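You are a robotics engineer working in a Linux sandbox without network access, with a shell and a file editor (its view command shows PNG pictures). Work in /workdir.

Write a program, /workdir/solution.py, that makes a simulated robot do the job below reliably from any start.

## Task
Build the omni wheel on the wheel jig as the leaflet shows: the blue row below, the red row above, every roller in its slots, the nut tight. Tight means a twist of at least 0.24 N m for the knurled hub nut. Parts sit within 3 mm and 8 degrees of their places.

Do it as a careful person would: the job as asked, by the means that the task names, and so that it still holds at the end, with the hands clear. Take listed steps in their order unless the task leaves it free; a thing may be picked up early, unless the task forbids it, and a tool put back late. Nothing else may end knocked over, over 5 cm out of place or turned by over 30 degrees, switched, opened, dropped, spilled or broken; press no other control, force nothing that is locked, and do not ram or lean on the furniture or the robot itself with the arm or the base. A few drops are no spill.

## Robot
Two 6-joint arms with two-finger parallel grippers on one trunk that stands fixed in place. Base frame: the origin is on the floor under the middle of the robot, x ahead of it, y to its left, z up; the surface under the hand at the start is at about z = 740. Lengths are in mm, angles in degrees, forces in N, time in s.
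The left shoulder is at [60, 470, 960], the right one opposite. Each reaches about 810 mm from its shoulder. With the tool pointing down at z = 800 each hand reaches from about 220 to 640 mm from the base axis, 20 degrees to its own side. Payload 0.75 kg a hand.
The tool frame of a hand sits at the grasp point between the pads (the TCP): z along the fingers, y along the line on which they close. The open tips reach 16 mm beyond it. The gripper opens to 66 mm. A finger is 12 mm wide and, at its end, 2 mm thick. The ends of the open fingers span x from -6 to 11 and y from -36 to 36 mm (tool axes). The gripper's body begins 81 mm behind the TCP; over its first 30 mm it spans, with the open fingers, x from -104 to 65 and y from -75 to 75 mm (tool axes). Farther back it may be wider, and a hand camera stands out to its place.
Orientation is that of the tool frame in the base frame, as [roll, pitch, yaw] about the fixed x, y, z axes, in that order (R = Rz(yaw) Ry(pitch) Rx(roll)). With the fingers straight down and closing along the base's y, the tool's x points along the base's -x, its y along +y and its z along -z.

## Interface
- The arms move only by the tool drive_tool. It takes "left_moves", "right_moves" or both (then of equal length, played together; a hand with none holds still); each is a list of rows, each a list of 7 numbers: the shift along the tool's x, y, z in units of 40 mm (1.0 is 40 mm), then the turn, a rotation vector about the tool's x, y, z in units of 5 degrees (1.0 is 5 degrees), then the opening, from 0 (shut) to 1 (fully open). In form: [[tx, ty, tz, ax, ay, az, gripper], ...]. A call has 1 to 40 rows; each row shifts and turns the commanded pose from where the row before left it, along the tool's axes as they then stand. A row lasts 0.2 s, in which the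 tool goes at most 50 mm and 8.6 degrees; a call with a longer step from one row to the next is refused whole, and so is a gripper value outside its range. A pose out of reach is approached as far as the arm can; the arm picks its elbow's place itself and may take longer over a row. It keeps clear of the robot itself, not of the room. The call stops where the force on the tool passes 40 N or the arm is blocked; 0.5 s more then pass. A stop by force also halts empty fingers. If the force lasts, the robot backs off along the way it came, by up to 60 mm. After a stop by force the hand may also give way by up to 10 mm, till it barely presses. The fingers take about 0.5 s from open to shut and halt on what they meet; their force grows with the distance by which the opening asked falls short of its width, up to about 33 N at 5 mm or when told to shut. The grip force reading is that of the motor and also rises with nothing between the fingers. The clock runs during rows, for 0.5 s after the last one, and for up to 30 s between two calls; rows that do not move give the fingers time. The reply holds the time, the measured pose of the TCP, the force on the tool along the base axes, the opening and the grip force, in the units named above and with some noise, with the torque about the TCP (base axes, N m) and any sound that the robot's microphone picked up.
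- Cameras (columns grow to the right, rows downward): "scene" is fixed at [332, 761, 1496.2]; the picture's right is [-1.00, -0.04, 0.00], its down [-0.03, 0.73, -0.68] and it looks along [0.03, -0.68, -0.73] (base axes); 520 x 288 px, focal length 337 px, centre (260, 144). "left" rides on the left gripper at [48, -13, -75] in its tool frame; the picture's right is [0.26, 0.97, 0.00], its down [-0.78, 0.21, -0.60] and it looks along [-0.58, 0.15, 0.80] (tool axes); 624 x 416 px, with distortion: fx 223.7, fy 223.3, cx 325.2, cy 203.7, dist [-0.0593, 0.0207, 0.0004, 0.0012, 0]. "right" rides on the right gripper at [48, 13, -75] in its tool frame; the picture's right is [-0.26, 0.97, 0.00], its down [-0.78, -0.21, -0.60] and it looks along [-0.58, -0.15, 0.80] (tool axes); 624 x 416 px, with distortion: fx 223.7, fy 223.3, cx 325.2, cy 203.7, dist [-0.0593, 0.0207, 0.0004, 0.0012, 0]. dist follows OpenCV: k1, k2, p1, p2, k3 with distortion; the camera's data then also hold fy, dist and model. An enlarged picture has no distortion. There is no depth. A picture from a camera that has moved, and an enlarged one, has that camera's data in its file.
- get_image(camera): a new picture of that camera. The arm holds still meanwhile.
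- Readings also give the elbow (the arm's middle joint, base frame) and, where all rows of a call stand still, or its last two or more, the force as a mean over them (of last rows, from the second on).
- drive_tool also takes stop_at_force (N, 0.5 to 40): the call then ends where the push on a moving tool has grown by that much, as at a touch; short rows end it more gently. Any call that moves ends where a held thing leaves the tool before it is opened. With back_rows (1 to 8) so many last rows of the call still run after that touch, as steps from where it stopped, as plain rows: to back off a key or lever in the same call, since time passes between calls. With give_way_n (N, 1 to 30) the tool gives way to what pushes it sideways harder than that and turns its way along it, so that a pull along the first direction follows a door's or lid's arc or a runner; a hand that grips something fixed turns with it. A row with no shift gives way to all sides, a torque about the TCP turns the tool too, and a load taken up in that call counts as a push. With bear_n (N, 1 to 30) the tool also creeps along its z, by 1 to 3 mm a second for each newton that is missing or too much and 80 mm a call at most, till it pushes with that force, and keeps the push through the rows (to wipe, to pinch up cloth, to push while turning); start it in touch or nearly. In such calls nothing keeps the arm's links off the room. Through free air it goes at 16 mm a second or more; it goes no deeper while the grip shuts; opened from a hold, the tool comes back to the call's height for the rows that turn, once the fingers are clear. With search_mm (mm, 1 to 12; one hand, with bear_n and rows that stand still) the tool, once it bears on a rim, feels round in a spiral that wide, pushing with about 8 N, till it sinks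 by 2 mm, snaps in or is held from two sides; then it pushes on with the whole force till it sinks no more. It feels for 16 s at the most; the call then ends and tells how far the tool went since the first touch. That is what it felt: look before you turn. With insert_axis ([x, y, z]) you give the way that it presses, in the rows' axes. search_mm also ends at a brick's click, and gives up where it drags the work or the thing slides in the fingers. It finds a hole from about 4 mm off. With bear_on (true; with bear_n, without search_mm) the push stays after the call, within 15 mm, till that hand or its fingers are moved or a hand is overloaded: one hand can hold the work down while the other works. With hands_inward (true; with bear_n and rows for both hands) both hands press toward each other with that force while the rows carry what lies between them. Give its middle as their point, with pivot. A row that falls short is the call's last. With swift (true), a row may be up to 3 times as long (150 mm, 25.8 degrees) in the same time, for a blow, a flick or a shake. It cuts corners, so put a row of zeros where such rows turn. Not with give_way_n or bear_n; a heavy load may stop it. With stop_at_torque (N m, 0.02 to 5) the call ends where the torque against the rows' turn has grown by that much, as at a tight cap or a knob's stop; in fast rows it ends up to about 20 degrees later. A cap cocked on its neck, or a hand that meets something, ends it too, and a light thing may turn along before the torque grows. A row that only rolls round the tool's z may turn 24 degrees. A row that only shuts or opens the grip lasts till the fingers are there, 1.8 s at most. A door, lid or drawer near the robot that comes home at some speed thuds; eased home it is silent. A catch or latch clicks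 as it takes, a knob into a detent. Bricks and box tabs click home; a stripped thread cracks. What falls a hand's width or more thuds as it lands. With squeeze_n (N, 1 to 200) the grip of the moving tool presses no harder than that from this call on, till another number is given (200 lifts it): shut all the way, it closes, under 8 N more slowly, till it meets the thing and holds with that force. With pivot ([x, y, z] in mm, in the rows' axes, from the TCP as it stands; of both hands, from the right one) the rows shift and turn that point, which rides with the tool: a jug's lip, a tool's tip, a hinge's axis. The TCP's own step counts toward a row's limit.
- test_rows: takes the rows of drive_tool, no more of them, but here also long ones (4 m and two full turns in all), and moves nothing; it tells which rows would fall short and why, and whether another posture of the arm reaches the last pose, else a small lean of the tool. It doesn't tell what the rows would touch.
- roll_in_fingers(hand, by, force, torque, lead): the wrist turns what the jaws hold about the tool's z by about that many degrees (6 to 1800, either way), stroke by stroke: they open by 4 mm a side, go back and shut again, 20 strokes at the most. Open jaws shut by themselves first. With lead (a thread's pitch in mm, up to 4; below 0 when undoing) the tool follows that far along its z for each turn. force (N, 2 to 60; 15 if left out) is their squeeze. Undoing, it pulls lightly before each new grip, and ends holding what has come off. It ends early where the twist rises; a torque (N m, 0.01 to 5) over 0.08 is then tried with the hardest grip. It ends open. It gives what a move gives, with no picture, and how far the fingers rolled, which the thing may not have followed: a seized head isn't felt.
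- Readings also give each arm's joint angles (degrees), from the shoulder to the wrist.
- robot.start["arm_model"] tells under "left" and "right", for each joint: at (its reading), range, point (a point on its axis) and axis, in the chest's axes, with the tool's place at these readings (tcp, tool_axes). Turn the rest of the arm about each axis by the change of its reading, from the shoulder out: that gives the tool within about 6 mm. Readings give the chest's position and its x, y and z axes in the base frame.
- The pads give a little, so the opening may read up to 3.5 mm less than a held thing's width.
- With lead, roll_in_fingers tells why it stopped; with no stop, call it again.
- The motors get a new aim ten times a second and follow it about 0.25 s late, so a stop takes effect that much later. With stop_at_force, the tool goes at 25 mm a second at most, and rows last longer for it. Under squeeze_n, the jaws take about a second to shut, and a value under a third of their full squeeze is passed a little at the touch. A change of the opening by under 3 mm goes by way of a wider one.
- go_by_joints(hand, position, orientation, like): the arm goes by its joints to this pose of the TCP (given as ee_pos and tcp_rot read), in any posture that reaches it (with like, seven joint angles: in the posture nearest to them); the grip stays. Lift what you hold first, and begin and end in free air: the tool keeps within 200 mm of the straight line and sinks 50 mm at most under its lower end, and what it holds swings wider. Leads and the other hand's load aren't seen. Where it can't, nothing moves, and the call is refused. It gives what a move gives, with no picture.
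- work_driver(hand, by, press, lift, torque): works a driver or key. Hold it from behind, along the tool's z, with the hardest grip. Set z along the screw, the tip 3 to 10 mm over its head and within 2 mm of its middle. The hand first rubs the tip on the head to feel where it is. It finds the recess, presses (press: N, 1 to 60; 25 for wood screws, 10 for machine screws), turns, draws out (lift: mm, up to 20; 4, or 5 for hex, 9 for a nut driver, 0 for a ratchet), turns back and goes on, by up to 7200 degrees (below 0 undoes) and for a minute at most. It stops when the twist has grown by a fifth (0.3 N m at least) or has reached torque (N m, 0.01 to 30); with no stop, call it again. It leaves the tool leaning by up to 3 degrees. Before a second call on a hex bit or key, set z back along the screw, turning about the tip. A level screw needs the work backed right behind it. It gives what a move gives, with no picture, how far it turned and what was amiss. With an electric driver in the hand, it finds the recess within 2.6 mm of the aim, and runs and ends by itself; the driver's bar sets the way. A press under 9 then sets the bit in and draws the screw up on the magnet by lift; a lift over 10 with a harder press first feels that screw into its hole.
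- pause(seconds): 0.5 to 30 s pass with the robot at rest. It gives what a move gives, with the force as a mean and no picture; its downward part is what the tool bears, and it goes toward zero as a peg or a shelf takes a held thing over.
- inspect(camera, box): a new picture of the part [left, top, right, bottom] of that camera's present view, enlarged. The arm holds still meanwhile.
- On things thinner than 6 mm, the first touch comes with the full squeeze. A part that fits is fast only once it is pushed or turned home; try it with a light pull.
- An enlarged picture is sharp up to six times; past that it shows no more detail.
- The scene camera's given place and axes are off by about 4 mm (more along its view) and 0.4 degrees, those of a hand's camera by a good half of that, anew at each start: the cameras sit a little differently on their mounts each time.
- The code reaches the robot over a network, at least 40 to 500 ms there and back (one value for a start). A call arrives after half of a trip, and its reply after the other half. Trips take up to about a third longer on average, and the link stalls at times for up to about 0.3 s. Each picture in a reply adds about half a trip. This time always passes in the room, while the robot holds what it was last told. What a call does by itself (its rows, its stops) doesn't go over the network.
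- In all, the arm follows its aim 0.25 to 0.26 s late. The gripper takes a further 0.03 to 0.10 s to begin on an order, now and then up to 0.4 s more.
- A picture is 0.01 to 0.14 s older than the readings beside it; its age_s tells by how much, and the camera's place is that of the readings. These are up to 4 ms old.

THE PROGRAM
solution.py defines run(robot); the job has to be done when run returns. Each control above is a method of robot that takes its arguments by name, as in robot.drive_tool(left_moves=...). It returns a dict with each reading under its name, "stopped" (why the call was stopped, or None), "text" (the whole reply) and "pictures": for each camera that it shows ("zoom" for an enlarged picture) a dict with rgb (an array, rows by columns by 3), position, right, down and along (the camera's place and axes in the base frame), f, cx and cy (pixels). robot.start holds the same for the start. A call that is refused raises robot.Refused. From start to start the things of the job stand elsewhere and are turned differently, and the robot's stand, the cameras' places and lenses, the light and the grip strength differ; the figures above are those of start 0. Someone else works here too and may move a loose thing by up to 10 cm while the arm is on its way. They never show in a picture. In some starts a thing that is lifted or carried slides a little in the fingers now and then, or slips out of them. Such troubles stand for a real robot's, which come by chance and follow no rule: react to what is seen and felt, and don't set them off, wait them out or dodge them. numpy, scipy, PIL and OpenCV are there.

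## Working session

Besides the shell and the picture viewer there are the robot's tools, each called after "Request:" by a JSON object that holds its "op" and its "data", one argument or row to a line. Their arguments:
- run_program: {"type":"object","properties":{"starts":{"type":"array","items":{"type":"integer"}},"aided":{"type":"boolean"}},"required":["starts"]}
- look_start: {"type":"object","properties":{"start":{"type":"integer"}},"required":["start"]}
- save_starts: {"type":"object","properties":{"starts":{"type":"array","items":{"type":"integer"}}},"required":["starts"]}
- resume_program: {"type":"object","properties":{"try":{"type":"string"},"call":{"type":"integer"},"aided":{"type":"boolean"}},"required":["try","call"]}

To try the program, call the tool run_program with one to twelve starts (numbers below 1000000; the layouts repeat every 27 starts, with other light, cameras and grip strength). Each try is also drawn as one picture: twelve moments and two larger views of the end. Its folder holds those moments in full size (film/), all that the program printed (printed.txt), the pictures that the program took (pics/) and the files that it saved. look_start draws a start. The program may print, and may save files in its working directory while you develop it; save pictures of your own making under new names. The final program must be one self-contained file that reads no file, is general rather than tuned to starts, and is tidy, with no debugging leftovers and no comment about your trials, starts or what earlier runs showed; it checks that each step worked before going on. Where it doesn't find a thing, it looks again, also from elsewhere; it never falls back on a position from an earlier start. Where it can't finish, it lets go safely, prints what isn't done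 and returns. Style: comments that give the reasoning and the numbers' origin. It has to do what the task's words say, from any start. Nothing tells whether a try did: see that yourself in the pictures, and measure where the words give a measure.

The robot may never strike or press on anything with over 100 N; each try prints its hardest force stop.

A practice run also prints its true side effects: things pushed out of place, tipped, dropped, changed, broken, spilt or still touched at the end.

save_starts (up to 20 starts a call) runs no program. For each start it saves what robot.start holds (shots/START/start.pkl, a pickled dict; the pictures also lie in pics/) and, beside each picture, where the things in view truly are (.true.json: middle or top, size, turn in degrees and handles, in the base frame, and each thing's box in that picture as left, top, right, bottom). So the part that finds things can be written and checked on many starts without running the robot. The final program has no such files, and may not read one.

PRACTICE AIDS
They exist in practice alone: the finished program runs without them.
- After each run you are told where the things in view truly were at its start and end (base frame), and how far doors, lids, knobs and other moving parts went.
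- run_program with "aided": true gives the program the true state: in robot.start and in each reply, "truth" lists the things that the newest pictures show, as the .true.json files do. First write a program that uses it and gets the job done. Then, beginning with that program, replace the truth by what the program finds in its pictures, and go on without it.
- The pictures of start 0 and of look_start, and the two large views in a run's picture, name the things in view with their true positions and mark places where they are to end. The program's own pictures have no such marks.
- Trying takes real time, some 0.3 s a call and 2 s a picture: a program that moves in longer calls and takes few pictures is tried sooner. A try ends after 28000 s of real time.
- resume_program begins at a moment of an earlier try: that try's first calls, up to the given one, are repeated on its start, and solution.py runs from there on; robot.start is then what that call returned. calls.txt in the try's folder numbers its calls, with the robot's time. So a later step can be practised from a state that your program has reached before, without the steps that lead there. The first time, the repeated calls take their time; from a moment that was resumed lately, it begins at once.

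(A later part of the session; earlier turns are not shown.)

```bash
cd /workdir; cat parts/1_geometry.py parts/2_shapes.py parts/3_arm.py
```

```text
"""Builds the omni wheel on its jig."""
import itertools

import cv2
import numpy as np
from scipy.linalg import block_diag
from scipy.spatial import ConvexHull
from scipy.spatial.transform import Rotation

cv2.setNumThreads(1)

TABLE = 740.0
UP = np.array([0.0, 0.0, 1.0])
DICE = np.random.default_rng(0)
inv = np.linalg.inv
norm = np.linalg.norm


# ------------------------------------------------------------------ geometry
# A pose is a 4 x 4 matrix. Lengths are in mm and angles in degrees.

def turn(axis, angle):
    """Turn about x, y or z (0, 1, 2); an array of angles gives an array of poses."""
    c, s = np.cos(np.radians(angle)), np.sin(np.radians(angle))
    pose = np.zeros(np.shape(angle) + (4, 4)) + np.eye(4)
    i, j = (axis + 1) % 3, (axis + 2) % 3
    pose[..., i, i], pose[..., i, j], pose[..., j, i], pose[..., j, j] = c, -s, s, c
    return pose


def rx(angle):
    return turn(0, angle)


def ry(angle):
    return turn(1, angle)


def rz(angle):
    return turn(2, angle)


def shift(x=0.0, y=0.0, z=0.0):
    pose = np.eye(4)
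    pose[:3, 3] = x, y, z
    return pose


def apply(pose, points):
    """Points of a body, or of an array of bodies, in the frame that the pose is given in."""
    moved = np.asarray(points, float) @ np.swapaxes(pose[..., :3, :3], -1, -2)
    return moved + (pose[:3, 3] if pose.ndim == 2 else pose[..., None, :3, 3])


def nudge(pose, step):
    """The pose shifted by step[:3] and turned about its own origin by the vector step[3:]."""
    new = shift(*(pose[:3, 3] + step[:3]))
    new[:3, :3] = cv2.Rodrigues(np.radians(step[3:]))[0] @ pose[:3, :3]
    return new


def between(a, b):
    """The step that nudges pose a to pose b."""
    spin = Rotation.from_matrix(b[:3, :3] @ a[:3, :3].T).as_rotvec(degrees=True)
    return np.r_[b[:3, 3] - a[:3, 3], spin]


def unit(vectors):
    return vectors / (norm(vectors, axis=-1, keepdims=True) + 1e-12)


def heading(vector):
    return np.degrees(np.arctan2(vector[..., 1], vector[..., 0]))


# -------------------------------------------------------------------- shapes

class Shape:
    """A union of convex solids, each given by its corners; rims are outlines of holes in top faces."""

    def __init__(self, solids, rims=()):
        planes, self.first, edges = [], [], []
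        for corners in solids:
            hull = ConvexHull(corners)
            self.first.append(len(planes))
            planes += list(np.unique(hull.equations.round(4), axis=0))
            normals = hull.equations[:, :3]
            for (i, k), j in np.ndenumerate(hull.neighbors):
                if i < j and normals[i] @ normals[j] < 0.99999:
                    edges.append([*corners[np.delete(hull.simplices[i], k)], normals[i], normals[j]])
        sharp = [n1 @ n2 < 0.6 for _, _, n1, n2 in edges]
        for rim in rims:
            edges += [[a, b, UP, UP] for a, b in zip(rim, np.roll(rim, 1, 0))]
        self.sharp = np.r_[sharp, np.ones(len(edges) - len(sharp), bool)]
        self.solids, self.planes, self.edges = solids, np.array(planes), np.array(edges)
        self.corners = np.concatenate(solids)
        self.middle = (self.corners.min(0) + self.corners.max(0)) / 2
        self.radius = norm(self.corners - self.middle, axis=1).max()

    def gap(self, points):
        """A lower bound of the points' distance from the shape; below 0 inside it."""
        heights = points @ self.planes[:, :3].T + self.planes[:, 3]
        return np.maximum.reduceat(heights, self.first, axis=1).min(1)

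    def hit(self, eye, rays):
        """How many times its own length each ray runs till it meets the shape (inf: never)."""
        slope = rays @ self.planes[:, :3].T + 1e-12
        run = -(self.planes[:, :3] @ eye + self.planes[:, 3]) / slope
        enter = np.maximum.reduceat(np.where(slope < 0, run, -np.inf), self.first, axis=1)
        leave = np.minimum.reduceat(np.where(slope > 0, run, np.inf), self.first, axis=1)
        return np.where((enter < leave) & (leave > 0), enter, np.inf).min(1)

    def outline(self, eye, count):
        """Points on the edges that an eye sees, and their outward normals across the line of sight."""
        a, b, n1, n2 = self.edges.transpose(1, 0, 2)
        front1, front2 = ((eye - a) * n1).sum(1) > 0, ((eye - a) * n2).sum(1) > 0
        used = np.flatnonzero((front1 != front2) | (front1 & self.sharp))
        lengths = norm(b - a, axis=1)[used]
        at = np.interp((np.arange(count) + 0.5) / count, np.r_[0, np.cumsum(lengths)] / lengths.sum(),
                       np.arange(len(used) + 1))
        i = used[at.astype(int)]
        points, out = a[i] + (b - a)[i] * (at % 1)[:, None], unit(n1[i] + n2[i])
        normals = unit(np.cross((b - a)[i], points - eye))
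        normals *= np.where((normals * out).sum(1) < 0, -1, 1)[:, None]
        seen = self.hit(eye, points + 0.15 * np.where((front1 != front2)[i, None], normals, out) - eye) > 1
        return points[seen], normals[seen]


def box(xs, ys, zs):
    return np.array(list(itertools.product(xs, ys, zs)), float)


def rings(*levels, sides=24):
    """The corners of a round body, from (radius, z) pairs."""
    return np.concatenate([apply(rz(np.arange(sides) * 360 / sides), [[r, 0, z]])[:, 0] for r, z in levels])


def hexagons(*levels, by=0):
    """The corners of a six-sided body with a flat toward x, from (width across flats, z) pairs."""
    return apply(rz(30 + by), rings(*[(width / 3 ** 0.5, z) for width, z in levels], sides=6))


def star(thick):
    """A disc's plate: a six-sided core and six arms out to 48 mm, with a roller's pocket toward x."""
    arc = apply(rz(np.linspace(16.5, 43.5, 4)), [[48, 0, 0]])[:, 0]
    arm = np.r_[arc, [[26, 13.65, 0]], apply(rz(60), [[26, -13.65, 0]])]
    arm = np.r_[arm, arm + thick * UP]
    return [hexagons((54, 0), (54, thick))] + [apply(rz(60 * k), arm) for k in range(6)]


# The sizes were measured in enlarged pictures. A frame lies in the middle of the thing's foot;
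# a roller's lies in its centre, with x along the pins. The red discs' holes are turned by 30 degrees.
POSTS = box((-63, 63), (-63, 63), (0,))
SHAPES = {
    "jig": Shape([box((-52, 52), (-52, 52), (0, 10)), rings((26, 5), (26, 34), sides=36)],
                 [hexagons((40, 34), by=30)]),
    "socket": Shape([hexagons((40, 33.9), (40, 34), by=30)]),
    "tray": Shape([box((-90, 90), (-96, 96), (0, 8))]),
    "board": Shape([box((-90, 90), (-90, 90), (0, 5))]
                   + [rings((r, 1), (r, top)) + post for post in POSTS for r, top in ((19, 13), (9, 21))]),
    "stand": Shape([rings((28, 0), (28, 5)), rings((12, 1), (12, 14)), rings((7, 1), (7, 18))]),
    "hub": Shape([hexagons((35.7, 0), (35.7, 9)), hexagons((22, 1), (22, 56.3), (17.5, 59)),
                  rings((7, 50), (7, 65)), rings((7.9, 63), (7.9, 70.7), (6.7, 72))],
                 [rings((4, 72)), rings((6.7, 72))]),
    "blue disc": Shape(star(10), [hexagons((22.8, 10))]),
    "red disc": Shape(star(10), [hexagons((22.8, 10), by=30)]),
    "blue cover": Shape(star(4.8) + [rings((19, 1), (19, 15))], [hexagons((22.6, 15))]),
    "red cover": Shape(star(4.8) + [rings((19, 1), (19, 15))], [hexagons((22.6, 15), by=30)]),
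    "washer": Shape([rings((18, 0), (18, 4), sides=36)], [rings((8.9, 4))]),
    "nut": Shape([rings((16.7, 0), (16.7, 12.3), sides=36)], [rings((8.9, 12.3))]),
    "roller": Shape([apply(ry(90), rings((9, -11.8), (10.5, -6), (11.1, 0), (10.5, 6), (9, 11.8), sides=20)),
                     apply(ry(90), rings((2, -17.3), (2, 17.3), sides=10))]),
}
FIXTURES = ("jig", "tray", "board", "stand")

# A finger's cross-sections from the tip back: z, x from and to, y from and to beyond the opening.
FINGER = np.array([(16.5, -2.5, 8, 0, 1.5), (-30, -19, 25, 4, 26), (-48, -27, 35, 5, 29), (-72, -24, 38, 5, 29)])


def finger(side, width, sections):
    corners = np.concatenate([box((x0, x1), (y0, y1), (z,)) for z, x0, x1, y0, y1 in sections])
    return (corners + [0, width / 2, 0]) * [1, side, 1]


# ---------------------------------------------------------------------- arms
# Link lengths, axes and ranges are those of robot.start["arm_model"]. Its third joint is
# fixed and left out; the left arm counts three of its joints the other way round.
AXES = (2, 1, 1, 2, 1, 2)
CRANK, FOREARM, HAND = 59.55, 300.0, 199.75
LINKS = (shift(), shift(), shift(CRANK, 0, 300), shift(z=FOREARM), shift(), shift(z=HAND))
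UPPER_ARM = np.hypot(CRANK, 300)
OPEN = 66.0
ROW = np.array([40, 40, 40, 5, 5, 5])       # the units of drive_tool
TIP = np.array([2.75, 0, 16.5])             # the middle of the fingertips' ends, which are 10.5 mm wide
FINE, TRIMMED = [3, 4, 5, 1], [0, 1, 5, 2]  # fine moves: wrist and shoulder set x, y, yaw and z
# The joints' ranges, narrowed to keep elbow and wrist off their straight postures, where they wander.
LOWEST = np.array([-120, -60, 34, -100, 18, -168])
HIGHEST = np.array([120, 70, 150, 100, 122, 168])


class Trouble(Exception):
    """A step did not work; the caller looks at the table again and starts it anew."""


def tip_step(a, b):
    """How the fingertips move from one tool pose to another: x, y, yaw and z."""
    return between(a @ shift(*TIP), b @ shift(*TIP))[TRIMMED]


class Arm:
    """One arm with its camera. Poses are true ones, that is, after the calibration."""

    def __init__(self, robot, side):
        self.robot, self.side = robot, side
        self.hand = 1 if side == "left" else -1
        self.shoulder = np.array([60.0, 470.0 * self.hand, 960.0])
        self.signs = np.array([-self.hand, 1, 1, -self.hand, 1, -self.hand])
        # Errors of the joints' zeros (6), the camera's mount (6) and the shoulder's place (6).
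        self.errors = np.zeros(18)
        self.opening = OPEN
        self.aim = self.command = self.goal = None

    def begin(self):
        """Park, and learn where the robot takes its camera to sit on the hand."""
        self.start_at(PARKED)
        self.pause(2.5)
        self.know_camera(self.ask("get_image", camera=self.side)["pictures"][self.side])

    def know_camera(self, picture):
        self.mount = inv(self.frames(self.q, False)[-1]) @ camera_pose(picture)
        self.focal, self.middle = picture["f"], np.array([picture["cx"], picture["cy"]])

    def base(self, true):
        return nudge(shift(*self.shoulder), self.errors[12:] * true)

    def frames(self, q, true=True):
        """The links' poses at the joint readings q: as they are, or as the robot takes them to be."""
        frames = [self.base(true)]
        for link, axis, angle in zip(LINKS, AXES, (q + self.errors[:6] * true).T):
            frames.append(frames[-1] @ link @ turn(axis, angle))
        return frames[1:]

    def joints(self, pose, true=True):
        """The joint readings at a tool pose or an array of them, with the elbow up."""
        pose = inv(self.base(true)) @ pose
        wrist = pose[..., :3, 3] - HAND * pose[..., :3, 2]
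        cosine = ((wrist ** 2).sum(-1) - UPPER_ARM ** 2 - FOREARM ** 2) / (2 * UPPER_ARM * FOREARM)
        bend, crank = np.arccos(np.clip(cosine, -1, 1)), np.arctan2(CRANK, 300)
        lift = np.arctan2(FOREARM * np.sin(bend), UPPER_ARM + FOREARM * np.cos(bend))
        shoulder = np.arctan2(norm(wrist[..., :2], axis=-1), wrist[..., 2]) - lift - crank
        m = ry(-np.degrees(shoulder + bend + crank)) @ rz(-heading(wrist)) @ pose
        angles = (np.radians(heading(wrist)), shoulder, bend + crank,
                  np.arctan2(m[..., 1, 2], m[..., 0, 2]), np.arccos(np.clip(m[..., 2, 2], -1, 1)),
                  np.arctan2(m[..., 2, 1], -m[..., 2, 0]))
        return np.degrees(np.stack(angles, -1)) - self.errors[:6] * true

    def spare(self, pose):
        """Degrees left to the nearest joint limit; below 0 the pose is out of reach."""
        q = self.joints(pose)
        return np.minimum(q - LOWEST, HIGHEST - q).min(-1)

    def camera(self, q):
        return self.frames(q)[-1] @ nudge(self.mount, self.errors[6:12])

    def jacobian(self, q, true=True, point=(0, 0, 0)):
        frames = self.frames(q, true)
        axes = np.array([frame[:3, axis] for frame, axis in zip(frames, AXES)])
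        levers = apply(frames[-1], point) - np.array(frames)[:, :3, 3]
        return np.r_[np.radians(np.cross(axes, levers)).T, axes.T]

    @property
    def pose(self):
        return self.frames(self.q)[-1]

    @property
    def push(self):
        """With how many newtons the hand presses down: the shoulder gives a degree to 2.4 N m."""
        return (self.aim - self.q - self.lag(self.q, 1))[1] * 2400 / norm(self.pose[:2, 3] - self.shoulder[:2])

    @property
    def twist(self):
        """The clockwise torque on what is held (N m), from the last joint, which has hardly any friction."""
        return self.reply[self.side + "_ft_torque"] @ self.frames(self.q, False)[-1][:3, 2] / self.pose[2, 2]

    def ask(self, control, **arguments):
        try:
            return getattr(self.robot, control)(**arguments)
        except self.robot.Refused as refusal:
            raise Trouble(str(refusal)) from refusal

    def pause(self, seconds=0.5):
        self.read(self.ask("pause", seconds=seconds))

    def read(self, reply):
        """Take in a reply. Its angles are rounded to 0.1 degrees (1 mm); the tool's place refines them."""
        self.reply = reply
        self.width = reply[self.side + "_gripper_width"]
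        q = np.delete(reply[self.side + "_joint angles"], 2) * self.signs
        miss = reply[self.side + "_ee_pos"] - self.frames(q, False)[-1][:3, 3]
        lever = self.jacobian(q, False)[:3]
        self.q = q + lever.T @ np.linalg.solve(lever @ lever.T + 3 * np.eye(3), miss)

    def start_at(self, q):
        """Go to joint angles by an absolute move, after which the commanded pose is known."""
        command = self.frames(q, False)[-1]
        angles = Rotation.from_matrix(command[:3, :3]).as_euler("xyz", degrees=True)
        self.read(self.ask("go_by_joints", hand=self.side, position=command[:3, 3].tolist(),
                           orientation=angles.tolist(), like=np.insert(q * self.signs, 2, 0).tolist()))
        self.aim, self.command = q, command
        self.heed()

    def drive(self, aims, **options):
        """Command a run of joint angles, one a row."""
        for first in range(0, len(aims), 40):
            rows, command = [], self.command
            for aim in aims[first:first + 40]:
                step = (between(np.eye(4), inv(command) @ self.frames(aim, False)[-1]) / ROW).round(3)
                command = command @ nudge(np.eye(4), step * ROW)
                rows.append(step.tolist() + [self.opening / OPEN])
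            self.read(self.ask("drive_tool", **{self.side + "_moves": rows}, **options))
            self.aim, self.command = aim, command
            self.heed()

    def heed(self):
        """After a stop, or a row that fell short, the robot commands the pose that it has measured."""
        if self.reply["stopped"] or "out of reach" in self.reply["text"]:
            self.aim, self.goal = self.q + self.lag(self.q, 1), self.pose
            self.command = self.frames(self.aim, False)[-1]
            raise Trouble(self.reply["stopped"] or f"the {self.side} arm fell short")

    def lag(self, q, way):
        """How far the aim must lie from q for the joints to stop there, coming that way (+1 or -1)."""
        reach = norm(self.frames(q)[4][:2, 3] - self.shoulder[:2]) / 550
        sag, friction = np.array([[0, -1.3 * reach, -0.3, 0, -0.1, 0], [0.08, 0.7 * reach, 0.25, 0.1, 0.15, 0.2]])
        return sag + way * friction

    def follow(self, path, speed=1.0):
        """Move through joint postures, leading each joint by its sag and friction."""
        aims, last = [self.aim], self.q
        for q in path:
            way = np.clip((q - last) / 0.3, -1, 1)
            aim = q + self.lag(q, way)
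            # At speed 1 a row keeps well under the limits of 50 mm and 8.6 degrees.
            change = np.array([self.jacobian(end, False) @ (aim - aims[-1]) for end in (aims[-1], aim)])
            rows = int(max((norm(change.reshape(2, 2, 3), axis=2) / [36, 6.5]).max(), np.abs(aim - aims[-1]).max() / 8) / speed) + 1
            aims += list(np.linspace(aims[-1], aim, rows + 1)[1:])
            last = q
        self.goal = self.frames(last)[-1]
        self.drive(aims[1:] + aims[-1:])

    def fine_step(self, q, wanted, joints=FINE):
        """The turns of these joints that move the fingertips by (x, y, yaw, z)."""
        step, count = np.zeros(6), len(joints)
        step[joints] = np.linalg.solve(self.jacobian(q, point=TIP)[np.ix_(TRIMMED[:count], joints)], wanted[:count])
        return step

    def above(self, goal, height):
        """The posture with the fingertips this high over a goal, and with base and elbow as at the goal."""
        q = self.joints(goal)
        for _ in range(4):
            q = q + self.fine_step(q, tip_step(self.frames(q)[-1], shift(z=height) @ goal))
        return q

    def creep(self, goal, across=0.8, upward=0.8):
        """A short, slow step to a new goal that also makes up these shares of the miss at the last one.

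        Shoulder and elbow stick for a centimetre when they turn back. So the elbow rests,
        the shoulder only ever sinks, and the wrist, with the least friction, does the rest.
        """
        wanted = tip_step(self.goal, goal) + tip_step(self.pose, self.goal).clip(-8, 8) * [across, across, across, upward]
        step = self.fine_step(self.q, wanted)
        if step[1] < 0:
            step = self.fine_step(self.q, wanted, FINE[:3])
        if np.abs(self.aim - self.q).max() > 9 or np.abs(step).max() > 30:
            raise Trouble(f"the {self.side} hand does not follow")
        rows = int(max(norm(wanted) / 3, np.abs(step).sum() / 3)) + 1
        self.goal = goal
        self.drive(list(np.linspace(self.aim, self.aim + step, rows + 1)[1:]))

    def settle(self, across, upward=np.inf):
        """Trim till the fingertips are within so many mm of the goal across, and of its height from above."""
        for _ in range(10):
            miss = tip_step(self.goal, self.pose)
            sink = miss[3] > upward and self.push < 4
            if norm(miss[:2]) < across and abs(miss[2]) < 1.5 * across and not sink:
                break
            self.creep(self.goal, upward=0.8 * sink)

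    def rise(self, height):
        """Lift the fingertips straight up from where they are; the wrist keeps its trim."""
        aim = self.aim.copy()
        aim[1] = (self.q + self.lag(self.q, -1))[1]
        path = [self.above(self.pose, rise) for rise in np.linspace(0, height, int(height / 6) + 2)]
        self.goal = self.frames(path[-1])[-1]
        self.drive([aim + q - self.q for q in path])

    def grip(self, opening, squeeze=200):
        """Work the fingers where the hand stands."""
        self.opening = min(opening, OPEN)
        self.drive([self.aim], squeeze_n=squeeze)

    def look(self, point, radius):
        """An enlarged picture of the ball of this radius round a point."""
        local = apply(inv(self.camera(self.q)), point)
        size = np.array([312, 208])
        half = size * np.clip(self.focal * radius * norm(local) / local[2] ** 2 / size[1], 0.2, 1)
        slant = local[:2] / local[2]
        middle = np.clip(self.middle + self.focal * slant * (1 - 0.04 * min(slant @ slant, 1)), half, 2 * size - half)
        return self.view(np.r_[middle - half, middle + half].round().tolist())

    def view(self, part):
        view = View(self, self.ask("inspect", camera=self.side, box=part)["pictures"]["zoom"])
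        self.q = view.q
        return view


def camera_pose(picture):
    pose = shift(*picture["position"])
    axes = np.array([picture["right"], picture["down"], picture["along"]]).T
    pose[:3, :3] = Rotation.from_matrix(axes).as_matrix()
    return pose


def gaze(arm, point, distance, lean, sway, roll):
    """The tool pose that shows a point in the upper part of the picture, clear of the fingers."""
    pose = rz(heading(point - arm.shoulder)) @ rx(sway) @ ry(180 - lean) @ rz(roll)
    return shift(*point) @ pose @ shift(*-apply(arm.mount @ rx(25), [0, 0, distance]))


PARKED = np.array([0.0, -20, 110, 0, 90, 0])
# Points of the left half of the table (x, y), each with a distance, lean, sway and roll of the hand
# to look from. They vary widely so that every joint's error shows.
SURVEY = [(340, 470, 330, 0, 0, 70), (480, 480, 260, -10, 25, -20), (600, 440, 330, 15, 0, -90),
          (580, 300, 290, 12, -25, 0), (470, 330, 360, 0, 15, 100), (340, 310, 270, -20, -20, 20),
          (340, 160, 330, -5, 25, -70), (470, 180, 280, 20, 0, -140), (600, 150, 330, 25, -20, -50),
          (590, 0, 330, 25, 15, 20), (470, 20, 280, 25, -15, 120), (340, 0, 330, 10, 10, 50)]


def survey_poses(arm, scatter):
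    """The tool poses to look at the arm's half of the table from; with scatter they are new ones each time."""
    side = 1 if arm.side == "left" else -0.8      # the work place reaches farther to the left
    looks = SURVEY + scatter * DICE.uniform(-1, 1, np.shape(SURVEY)) * [40, 60, 30, 8, 8, 25]
    poses = [gaze(arm, np.array([x, y * side, TABLE]), distance, lean, sway * arm.hand, roll * arm.hand)
             for x, y, distance, lean, sway, roll in looks]
    return [pose for pose in poses if not scatter or arm.spare(pose) > 0]
```

```bash
cd /workdir; cat parts/4_vision.py
```

```text
# -------------------------------------------------------------------- seeing

def sample(image, pixels, outside=0):
    """The image between its pixels."""
    flat = np.ascontiguousarray(pixels, np.float32).reshape(-1, 2)
    padded = np.resize(flat, (len(flat) // 1000 + 1, 1000, 2))     # remap takes no longer sides than 32767
    values = cv2.remap(image, padded, None, cv2.INTER_LINEAR, borderValue=(outside,) * 4)
    return values.reshape(padded.size // 2, -1)[:len(flat)].reshape(pixels.shape[:-1] + image.shape[2:])


class View:
    """An enlarged (so undistorted) picture of a hand camera, with the posture that it was taken in."""

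    def __init__(self, arm, picture):
        self.arm, self.rgb, self.f = arm, picture["rgb"], picture["f"]
        self.centre = np.array([picture["cx"], picture["cy"]]) - 0.5
        self.q = arm.joints(camera_pose(picture) @ inv(arm.mount), False)
        self.update()
        # The pixels that the hand's own fingers leave free.
        self.free = np.zeros(self.rgb.shape[:2], np.uint8)
        self.free[3:-3, 3:-3] = 1
        self.fields = {}
        for side, first in itertools.product((-1, 1), (0, 1)):
            corners = self.pixels(apply(self.tool, finger(side, arm.width, FINGER[first:first + 2])))
            outline = cv2.convexHull(corners.round().astype(np.int32))
            cv2.fillConvexPoly(self.free, outline, 0)
            cv2.polylines(self.free, [outline], True, 0, int(self.f / 40) + 2)

    def update(self):
        self.tool, self.pose = self.arm.frames(self.q)[-1], self.arm.camera(self.q)
        self.eye = self.pose[:3, 3]

    def pixels(self, points):
        local = (points - self.eye) @ self.pose[:3, :3]
        return local[..., :2] / np.maximum(local[..., 2:], 1) * self.f + self.centre

    def edges_at(self, points, level):
        """The edges' directions as vectors of twice their angle, in the picture halved `level` times.

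        Clear edges reach length 1.
        """
        if level not in self.fields:
            tones = np.sqrt(self.rgb.astype(np.float32))
            for _ in range(level):
                tones = cv2.pyrDown(tones)
            dx, dy = [cv2.Sobel(cv2.GaussianBlur(tones, (0, 0), 0.6), -1, *order, scale=0.25) for order in ((1, 0), (0, 1))]
            xx, yy, xy = [cv2.transform(product, np.ones((1, 3))) for product in (dx * dx, dy * dy, dx * dy)]
            self.fields[level] = (np.dstack([xx - yy, 2 * xy]) / (xx + yy + 0.5)[..., None] * 127 + 128.5).astype(np.uint8)
        return (sample(self.fields[level], self.pixels(points) / 2 ** level, 128) - np.float32(128)) / 127

    def from_above(self, grid):
        """The picture as if seen from straight above on a level grid, and where it shows that grid."""
        pixels = self.pixels(grid)
        steep = norm(grid[..., :2] - self.eye[:2], axis=-1) < 1.5 * (self.eye[2] - grid[..., 2])
        return sample(self.rgb, pixels), (sample(self.free, pixels) > 0) & steep


BENCH = (240, 760, -520, 660)


def level_grid(area, z, step):
    x, y = np.meshgrid(np.arange(area[0], area[1], step), np.arange(area[2], area[3], step))
    return np.dstack([x, y, np.full(x.shape, z)]).astype(np.float32)


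ERROR_SIZE = np.array([2, 2, 2, 3, 3, 3, 2, 2, 2, 0.25, 0.25, 0.25, 0.5, 0.5, 0.5, 0.4, 0.4, 0.01])


def calibrate_roughly(arms, views):
    """Fit the arms' errors so that the features of the table fall together in all views."""
    grid, sift, found = level_grid(BENCH, TABLE + 10, 1.25), cv2.SIFT_create(500, contrastThreshold=0.02), []
    for view in [view for view in views if view.f < 300]:
        image, shown = view.from_above(grid)
        spots, marks = sift.detectAndCompute(image[..., 1].copy(), cv2.erode(shown.astype(np.uint8), np.ones((13, 13))))
        if len(spots) > 2:
            places = sample(grid, np.array([spot.pt for spot in spots]))
            found.append((views.index(view), places, marks, np.array([spot.angle for spot in spots])))
    pairs, rays = [], []
    for (i, here, marks, angles), (j, there, others, turns) in itertools.combinations(found, 2):
        apart = np.sqrt(np.maximum((marks ** 2).sum(1)[:, None] + (others ** 2).sum(1) - 2 * marks @ others.T, 0))
        apart[norm(here[:, None] - there, axis=2) > 90] = 400
        apart[np.cos(np.radians(angles[:, None] - turns)) < 0.9] = 400
        for a, (b, second) in enumerate(np.argsort(apart, axis=1)[:, :2]):
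            if apart[a, b] < min(230, 0.7 * apart[a, second]):
                pairs.append((i, j))
                rays.append((apply(inv(views[i].pose), here[a]), apply(inv(views[j].pose), there[b])))
    pairs, rays = np.array(pairs), np.array(rays)

    def misses(errors):
        for arm, own in zip(arms, errors.reshape(2, -1)):
            arm.errors = own * ERROR_SIZE
        for view in views:
            view.update()
        poses = np.array([view.pose for view in views])[pairs]
        slopes = np.einsum("nkij,nkj->nki", poses[..., :3, :3], rays)
        slopes /= slopes[..., 2:]
        places = poses[..., :3, 3] + slopes * (TABLE + 10 - poses[..., 2:3, 3])
        miss, parallax = places[:, 0] - places[:, 1], slopes[:, 0] - slopes[:, 1]
        # A feature may lie some 10 mm above or below the grid, which shifts it along the parallax.
        along = (miss * unit(parallax)).sum(1) / np.hypot(1, 10 * norm(parallax, axis=1))
        return np.c_[along, np.cross(miss, unit(parallax))[:, 2]]

    errors = np.zeros(2 * len(ERROR_SIZE))
    for scale in (20, 10, 6, 4, 3, 2, 1.5, 1.2, 1, 1):
        miss = misses(errors)
        slope = np.array([(misses(errors + 0.01 * one) - miss).ravel() / 0.01 for one in np.eye(len(errors))])
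        weight = np.repeat(1 / (scale ** 2 + (miss ** 2).sum(1)), 2) / 3
        errors -= np.linalg.solve(slope * weight @ slope.T + np.eye(len(errors)), slope * weight @ miss.ravel() + errors)
    miss = norm(misses(errors), axis=1)
    return len(miss), np.median(miss)


class Thing:
    """A part or a fixture, with its pose as last seen."""

    def __init__(self, name, pose):
        self.name, self.shape, self.pose = name, SHAPES[name], pose
        self.mounted, self.score = False, 0
        self.expect(20, 3, 10)

    def expect(self, across, upward, tilt, pose=None):
        """Tell the next fit how far the thing may be from this pose: in mm, mm and degrees."""
        self.expected = self.pose = self.pose if pose is None else pose
        axis = self.pose[:3, 0 if self.name == "roller" else 2]
        self.firmness = np.diag(np.array([across, across, upward, tilt, tilt, 10.0]) ** -2)
        if self.name in ("roller", "washer", "nut"):
            self.firmness[3:, 3:] += 10 * np.outer(axis, axis)      # no picture shows a round part's spin

    @property
    def middle(self):
        return apply(self.pose, self.shape.middle)

    def gap(self, points):
        return self.shape.gap(apply(inv(self.pose), points))


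def visible_edges(thing, view, others, count):
    """The thing's edge points and normals (base frame) that neither the fingers nor other things hide."""
    points, normals = thing.shape.outline(apply(inv(thing.pose), view.eye), count)
    points, normals = apply(thing.pose, points), normals @ thing.pose[:3, :3].T
    shown = sample(view.free, view.pixels(points)) > 0
    sight = unit(thing.middle - view.eye)
    for other in others:
        if other is not thing and norm(np.cross(other.middle - view.eye, sight)) < other.shape.radius + thing.shape.radius:
            for inset in (0, 2):      # an edge that barely peeps out would be confused with that of the other thing
                local = apply(inv(other.pose), np.r_[[view.eye], points - inset * normals])
                shown &= other.shape.hit(local[0], local[1:] - local[0]) > 0.985
    return points[shown], normals[shown]


def measure(thing, view, others, reach):
    """Find the picture's edges within `reach` mm of the thing's.

    Gives the thing's points (its own frame) and, for each, the plane through the lens and the
    edge that was found (camera frame), with the size of a pixel there.
    """
    points, normals = visible_edges(thing, view, others, 240)
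    pixel = norm(thing.middle - view.eye) / view.f
    if len(points) < 12:
        return None
    step = max(pixel / 2, reach / 12)
    offsets = np.arange(-int(reach / step) - 5, int(reach / step) + 6) * step
    along = unit(np.cross(normals, points - view.eye))
    lines = points[:, None] + offsets[:, None] * normals[:, None]
    tones = sum(sample(view.rgb, view.pixels(lines + k * step * along[:, None])).astype(np.float32) for k in (-2, 0, 2))
    tones = np.sqrt(cv2.blur(tones, (3, 1)))
    strength = norm(tones[:, 2:] - tones[:, :-2], axis=2)
    left, middle, right = strength[:, :-2], strength[:, 1:-1], strength[:, 2:]
    worth = np.sqrt(middle) * (middle > np.maximum(left, right)) * np.exp(-(offsets[2:-2] / offsets[-1]) ** 2)
    best = np.arange(len(points)), worth.argmax(1)
    left, middle, right = left[best], middle[best], right[best]
    offset = offsets[2:-2][best[1]] + step * (right - left) / np.maximum(4 * middle - 2 * left - 2 * right, 1e-6)
    planes = unit(np.cross(points + offset[:, None] * normals - view.eye, along))
    found = (worth[best] > 0) & (middle > 0.5)
    return apply(inv(thing.pose), points[found]), planes[found] @ view.pose[:3, :3], pixel


def camera_slopes(view):
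    """How the camera of a view moves with each of its arm's errors."""
    arm, errors, steps = view.arm, view.arm.errors, []
    for one in np.eye(len(errors)):
        arm.errors = errors + 0.01 * one
        steps.append(between(view.pose, arm.camera(view.q)) / 0.01)
    arm.errors = errors
    return np.array(steps).T


def adjust(sights, others, reaches, arms=()):
    """Fit things' poses, and the errors of `arms`, to the edges in the pictures.

    sights lists (thing, view) pairs. Each round looks for edges within the next of `reaches`.
    """
    if not sights:
        return
    things, views = [list(dict.fromkeys(column)) for column in zip(*sights)]
    size = 6 * len(things) + 18 * len(arms)
    columns = dict(zip(things, np.arange(6 * len(things)).reshape(-1, 6)))
    columns.update(zip(arms, np.arange(6 * len(things), size).reshape(-1, 18)))
    for reach in reaches:
        edges = [(thing, view, measure(thing, view, others, reach)) for thing, view in sights]
        slopes = {view: camera_slopes(view) for view in views if view.arm in arms}
        for _ in range(3):
            matrix = block_diag(*[thing.firmness for thing in things], *[np.diag(ERROR_SIZE ** -2)] * len(arms))
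            pull = matrix @ np.concatenate([between(thing.expected, thing.pose) for thing in things]
                                           + [arm.errors for arm in arms])
            for thing, view, found in edges:
                if found is None or len(found[0]) < 12:
                    continue
                points, planes = apply(thing.pose, found[0]), found[1] @ view.pose[:3, :3].T
                miss = ((points - view.eye) * planes).sum(1)
                slope, used = np.c_[planes, np.radians(np.cross(points - thing.pose[:3, 3], planes))], columns[thing]
                if view in slopes:
                    lens = -np.c_[planes, np.radians(np.cross(points - view.eye, planes))]
                    slope, used = np.c_[slope, lens @ slopes[view]], np.r_[used, columns[view.arm]]
                # Stray edges lose their weight; neighbouring points err alike, so twelve count as one.
                scale = max(np.hypot(0.2, 0.4 * found[2]), 1.3 * np.median(np.abs(miss)))
                weight = (1 + (miss / scale) ** 2 / 2) ** -2 / scale ** 2 / 12
                matrix[np.ix_(used, used)] += slope.T * weight @ slope
                pull[used] += slope.T @ (weight * miss)
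            step = -np.linalg.solve(matrix, pull)
            for thing in things:
                thing.pose = nudge(thing.pose, step[columns[thing]])
            for arm in arms:
                arm.errors = arm.errors + step[columns[arm]]
            for view in slopes:
                view.update()


def agreement(thing, views, others, grain=1.0, shifts=np.zeros((1, 3))):
    """The share of the thing's outline that lies on like-turned edges in the views, for each of its shifts.

    The worst of its four sides counts for half: the end of a black bar has three sides of a roller.
    So has an empty pocket, and therefore a roller must also be black inside its outline.
    """
    total, count = np.zeros((len(shifts), 4)), np.zeros(4)
    for view in views:
        points, normals = visible_edges(thing, view, others, int(40 + 1.5 * thing.shape.radius))
        if len(points):
            along = unit(np.cross(normals, points - view.eye))
            dx, dy = unit(view.pixels(points + along) - view.pixels(points)).T
            level = round(np.log2(max(grain * view.f / norm(thing.middle - view.eye), 1)))
            field = view.edges_at(points + shifts[:, None], level)
            sides = np.round(heading(apply(inv(thing.pose), points)) / 90)[:, None] % 4 == np.arange(4)
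            total += (field[..., 0] * (dy * dy - dx * dx) - field[..., 1] * (2 * dx * dy)) @ sides
            count += sides.sum(0)
            if thing.name == "roller":
                inner = sample(view.rgb, view.pixels(thing.middle + 8 * unit(points - thing.middle) + shifts[:, None]))
                total -= ((inner.max(2) > 115) | (np.ptp(inner, axis=2) > 5 + 0.22 * inner.max(2))) @ (1.0 * sides)
    mean = total.sum(1, keepdims=True) / (count.sum() + 10)
    return (mean + (total + 10 * mean) / (count + 10)).min(1) / 2


def best_views(views, point, count):
    """The views that show a point largest and from highest above."""
    showing = [view for view in views if sample(view.free, view.pixels(point + box((-9, 9), (-9, 9), (0,)))).all()]
    return sorted(showing, key=lambda view: norm(point - view.eye) ** 3 / view.f / (view.eye[2] - point[2]) ** 2)[:count]


def seek(thing, views, others, span, rises, turns, grain=1.6):
    """Try the thing in each of these turns at all places within `span` mm; keep the best and give its agreement."""
    steps = np.linspace(-span, span, 2 * int(span / grain) + 1)
    shifts, origin, trials = box(steps, steps, rises), thing.pose, []
    for spin in turns:
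        thing.pose = nudge(origin, np.r_[0.0, 0, 0, spin])
        scores = agreement(thing, views, others, grain, shifts)
        trials.append((scores.max(), shift(*shifts[scores.argmax()]) @ thing.pose))
    score, thing.pose = max(trials, key=lambda trial: trial[0])
    return score


def ground(things, place):
    """The height of the table, or of the fixture on it, at a place."""
    heights = [TABLE]
    for thing in things:
        if thing.name in FIXTURES:
            above = apply(inv(thing.pose), [*place[:2], TABLE + 100])
            heights.append(TABLE + 100 - thing.shape.hit(above, -UP[None])[0])
    return max(heights)


def footprint(shape, pose, grid):
    """The cells of a level grid that a shape covers, seen from above."""
    mask, step = np.zeros(grid.shape[:2], np.float32), grid[0, 1, 0] - grid[0, 0, 0]
    for solid in shape.solids:
        corners = (apply(pose, solid) - grid[0, 0])[:, :2] / step
        cv2.fillConvexPoly(mask, cv2.convexHull(corners.round().astype(np.int32)), 1)
    return mask


class Overview:
    """The table from above: the median of several views, so that glints and tall things fade."""

    def __init__(self, views, bare=True):
        self.grid = level_grid(BENCH, TABLE + 11, 2.0)
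        images, shown = map(np.array, zip(*[view.from_above(self.grid) for view in views]))
        images[~shown] = 255
        images.sort(0)
        self.rgb = np.take_along_axis(images, (np.maximum(shown.sum(0) - 1, 0) // 2)[None, ..., None], 0)[0]
        self.shown = shown.any(0)
        # Colours count relative to that of the bare table, whatever the light.
        self.rgb[~self.shown] = wood = np.median(self.rgb[self.shown & bare], 0)
        tones = np.log((self.rgb + 8.0) / (wood + 8))
        self.red, self.blue, self.light = tones[..., 0] - tones[..., 1], tones[..., 2] - tones[..., 0], tones.max(2)
        # Small things stand out from what is round them, be that the table or the tray.
        self.contrast = np.log((self.rgb + 8.0) / (cv2.medianBlur(self.rgb, 45) + 8.0))

    def cue(self, name):
        """From 0 to 1, how much each cell looks like a thing of this name."""
        if name == "roller":
            cue = -self.contrast[..., 0]
        elif name == "jig":
            cue = -2 * self.light
        elif name == "tray":
            cue = np.minimum(self.blue - 0.2, self.light + 0.4) * 4 * (self.blue < 1.1)
        elif name == "board":
            cue = self.cue("tray") + 0.6 * (self.cue("blue") + self.cue("red"))
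        elif name in ("hub", "washer", "nut"):
            cue = 2 * np.abs(self.contrast[..., 0]) + 4 * np.abs(self.contrast[..., 0] - self.contrast[..., 2])
        else:
            cue = 2 * self.blue - 1.6 if "blue" in name else 2 * self.red - 0.4
        return np.clip(cue, 0, 1).astype(np.float32)

    def likely_poses(self, name, turns, count):
        """Where the cue is high inside the thing's footprint and low round it."""
        shape, cue, matches, poses = SHAPES[name], self.cue(name), [], []
        half = 2 * int(shape.radius / 2) + 12
        for angle in turns:
            inner = footprint(shape, rz(angle), level_grid((-half, half + 1) * 2, 0, 2))
            outer = cv2.dilate(inner, cv2.getStructuringElement(cv2.MORPH_ELLIPSE, (11, 11))) - inner
            matches.append(cv2.filter2D(cue, -1, inner / inner.sum() - 0.7 * outer / outer.sum()))
        match, best = np.max(matches, 0), np.argmax(matches, 0)
        match[:, :int(shape.radius / 2)] = 0      # the dark floor shows before the table's edge
        while match.max() > 0.1 and len(poses) < count:
            row, column = np.unravel_index(match.argmax(), match.shape)
            poses.append(shift(*self.grid[row, column, :2], TABLE) @ rz(turns[best[row, column]]))
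            cv2.circle(match, (int(column), int(row)), int(shape.radius / 2) if shape.radius > 45 else 9, 0, -1)
        return poses


# For each kind: how many likely places to try, its symmetry and the step of the turns (degrees).
SEARCH = {"jig": (6, 90, 3), "tray": (3, 180, 3), "board": (4, 90, 3), "hub": (50, 60, 10), "disc": (4, 60, 5),
          "cover": (4, 60, 5), "washer": (50, 1, 1), "nut": (50, 1, 1), "roller": (40, 180, 15)}


def lies_flat(thing, others):
    """Whether the thing is on the bare table, too far from anything to lean on it."""
    foot = np.array([[*thing.pose[:2, 3], TABLE + 3]])
    return thing.name in FIXTURES or thing.name != "washer" and all(
        other.gap(foot)[0] > min(thing.shape.radius, 50) for other in others if other.name in FIXTURES)


def table_guesses(name, overview, others):
    """Poses on the table that are worth a try, each with the heights that the thing may lie above it."""
    tries, symmetry, step = SEARCH[name.split()[-1]]
    taken = [(other.middle, other.shape.radius * 0.45) for other in others
             if (name in FIXTURES) >= (other.name in ("tray", "board", "stand"))]
    if name in ("hub", "washer", "nut"):    # The board's posts have much the same rings.
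        taken += [(post, 20) for other in others if other.name == "board" for post in apply(other.pose, POSTS)]
    for pose in overview.likely_poses(name, np.arange(0, symmetry, step), tries):
        if all(norm(place[:2] - pose[:2, 3]) > radius for place, radius in taken):
            rises = {0} if name in FIXTURES else {0, min(round(ground(others, pose[:3, 3]) - TABLE), 13)}
            rises |= {14} if name == "washer" else {4, 8, 13} if " " in name else set()
            yield shift(z=11 * (name == "roller")) @ pose, sorted(rises)


def wheel_guesses(name, others):
    """The same for the black jig and for what has been built on it, where the overview shows nothing."""
    bases = [other for other in others if other.name == "jig" or other.mounted and other.name != "roller"]
    if not bases or name in FIXTURES:
        return
    jig, top = [pick(bases, key=lambda other: other.pose[2, 3]) for pick in (min, max)]
    if name == "roller":
        for place in box(*[np.arange(-48, 49, 12)] * 2, [0]):
            if norm(place) > 30:
                yield jig.pose @ shift(*place), (21,)
            if 20 < norm(place) < 50 and " " in top.name:
                yield top.pose @ shift(*place + 17 * UP), np.arange(-10, 9, 2.5)
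    elif (name == "hub") == (top is jig):
        yield top.pose, np.arange(4, TABLE + 104 - top.pose[2, 3], 2)


def find(name, guesses, views, others, count):
    """The things of this name that the views show near the guesses, apart from the known ones; the best first."""
    _, symmetry, step = SEARCH[name.split()[-1]]
    spins, span = box([0], [0], range(0, symmetry, step)), 20 if name in FIXTURES else 10 if " " in name else 7
    trials, found, wheel = [], [], [other for other in others if other.mounted and name == "roller"]
    for pose, rises in guesses:
        thing = Thing(name, pose)
        best = best_views(views, thing.middle + np.mean(rises) * UP, 8 if name in FIXTURES else 5)
        if len(best) > 1:
            thing.score = seek(thing, best, wheel, span, rises, spins, 2.2 if thing.shape.radius > 45 else 1.4)
            if all(norm(thing.middle - other.middle) > 15 for other in others if other.name == name):
                trials.append(thing)
    for trial in distinct(trials, 9)[:2 * count + 8]:
        leans = [0]
        if name == "roller":        # Either end may rest on an edge, and one that has fallen may stand on its pin.
            leans += [-25, 25] * (not lies_flat(trial, others)) + [90, -52, 52] * (count < 4)
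        for lean in leans:
            thing = refine(trial, lean, best_views(views, trial.middle, 10), others)
            if name != "roller" or 7.5 < clearance(thing, others) < 15 + abs(lean) / 20:
                found.append(thing)
                if thing.score > 0.45:
                    break
        if sum(thing.score > 0.45 for thing in distinct(found)) >= count and name == "roller":
            break
    return distinct(found)


def refine(trial, lean, views, others):
    """A thing fitted to the views, starting from a trial that is tipped by `lean`."""
    thing = Thing(trial.name, trial.pose @ ry(lean))
    if lean:
        seek(thing, views[:5], others, 3 + abs(lean) / 18, (-3, 0, 3, 6), box([0], [0], (-18, 0, 18)))
    if lean or not lies_flat(trial, others):
        for tilt in (18, 7) if thing.middle[2] > TABLE + 40 and thing.name != "roller" else (7,):
            seek(thing, views[:5], others, 2, (-4, -2, 0, 2, 4), box((-tilt, 0, tilt), (-tilt, 0, tilt), [0]))
        thing.expect(20, 4, 8)
    else:
        thing.expect(20, 2, 1)
    adjust([(thing, view) for view in views], others, (3, 2, 1.5))
    thing.score = agreement(thing, views, others)[0]
    return thing


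def clearance(thing, others):
    """How far the thing's middle is from what may bear it; for a real roller that is its radius."""
    lower = [other for other in others if other.pose[2, 3] < thing.middle[2]]
    return min([thing.middle[2] - TABLE] + [other.gap([thing.middle])[0] for other in lower])


def distinct(things, apart=19):
    """The things by falling score, without those that lie where a better one does."""
    kept = []
    for thing in sorted(things, key=lambda thing: -thing.score):
        if thing.score > 0.05 and all(norm(thing.middle - other.middle) > apart for other in kept):
            kept.append(thing)
    return kept


def calibrate_finely(arms, views, things):
    """Fit the arms' errors to the edges of things of known size; the table's height is given."""
    for thing in things:
        if lies_flat(thing, things):
            level = shift(*thing.pose[:2, 3], TABLE + 11 * (thing.name == "roller")) @ rz(heading(thing.pose[:, 0]))
            found = thing.pose
            thing.expect(20, 0.3, 3 if thing.name == "roller" else 0.2, level)
            thing.pose = found
    sights = [(thing, view) for thing in things for view in best_views(views, thing.middle, 20 if thing.shape.radius > 30 else 8)]
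    adjust(sights, things, (3, 2, 1.5), arms)
```

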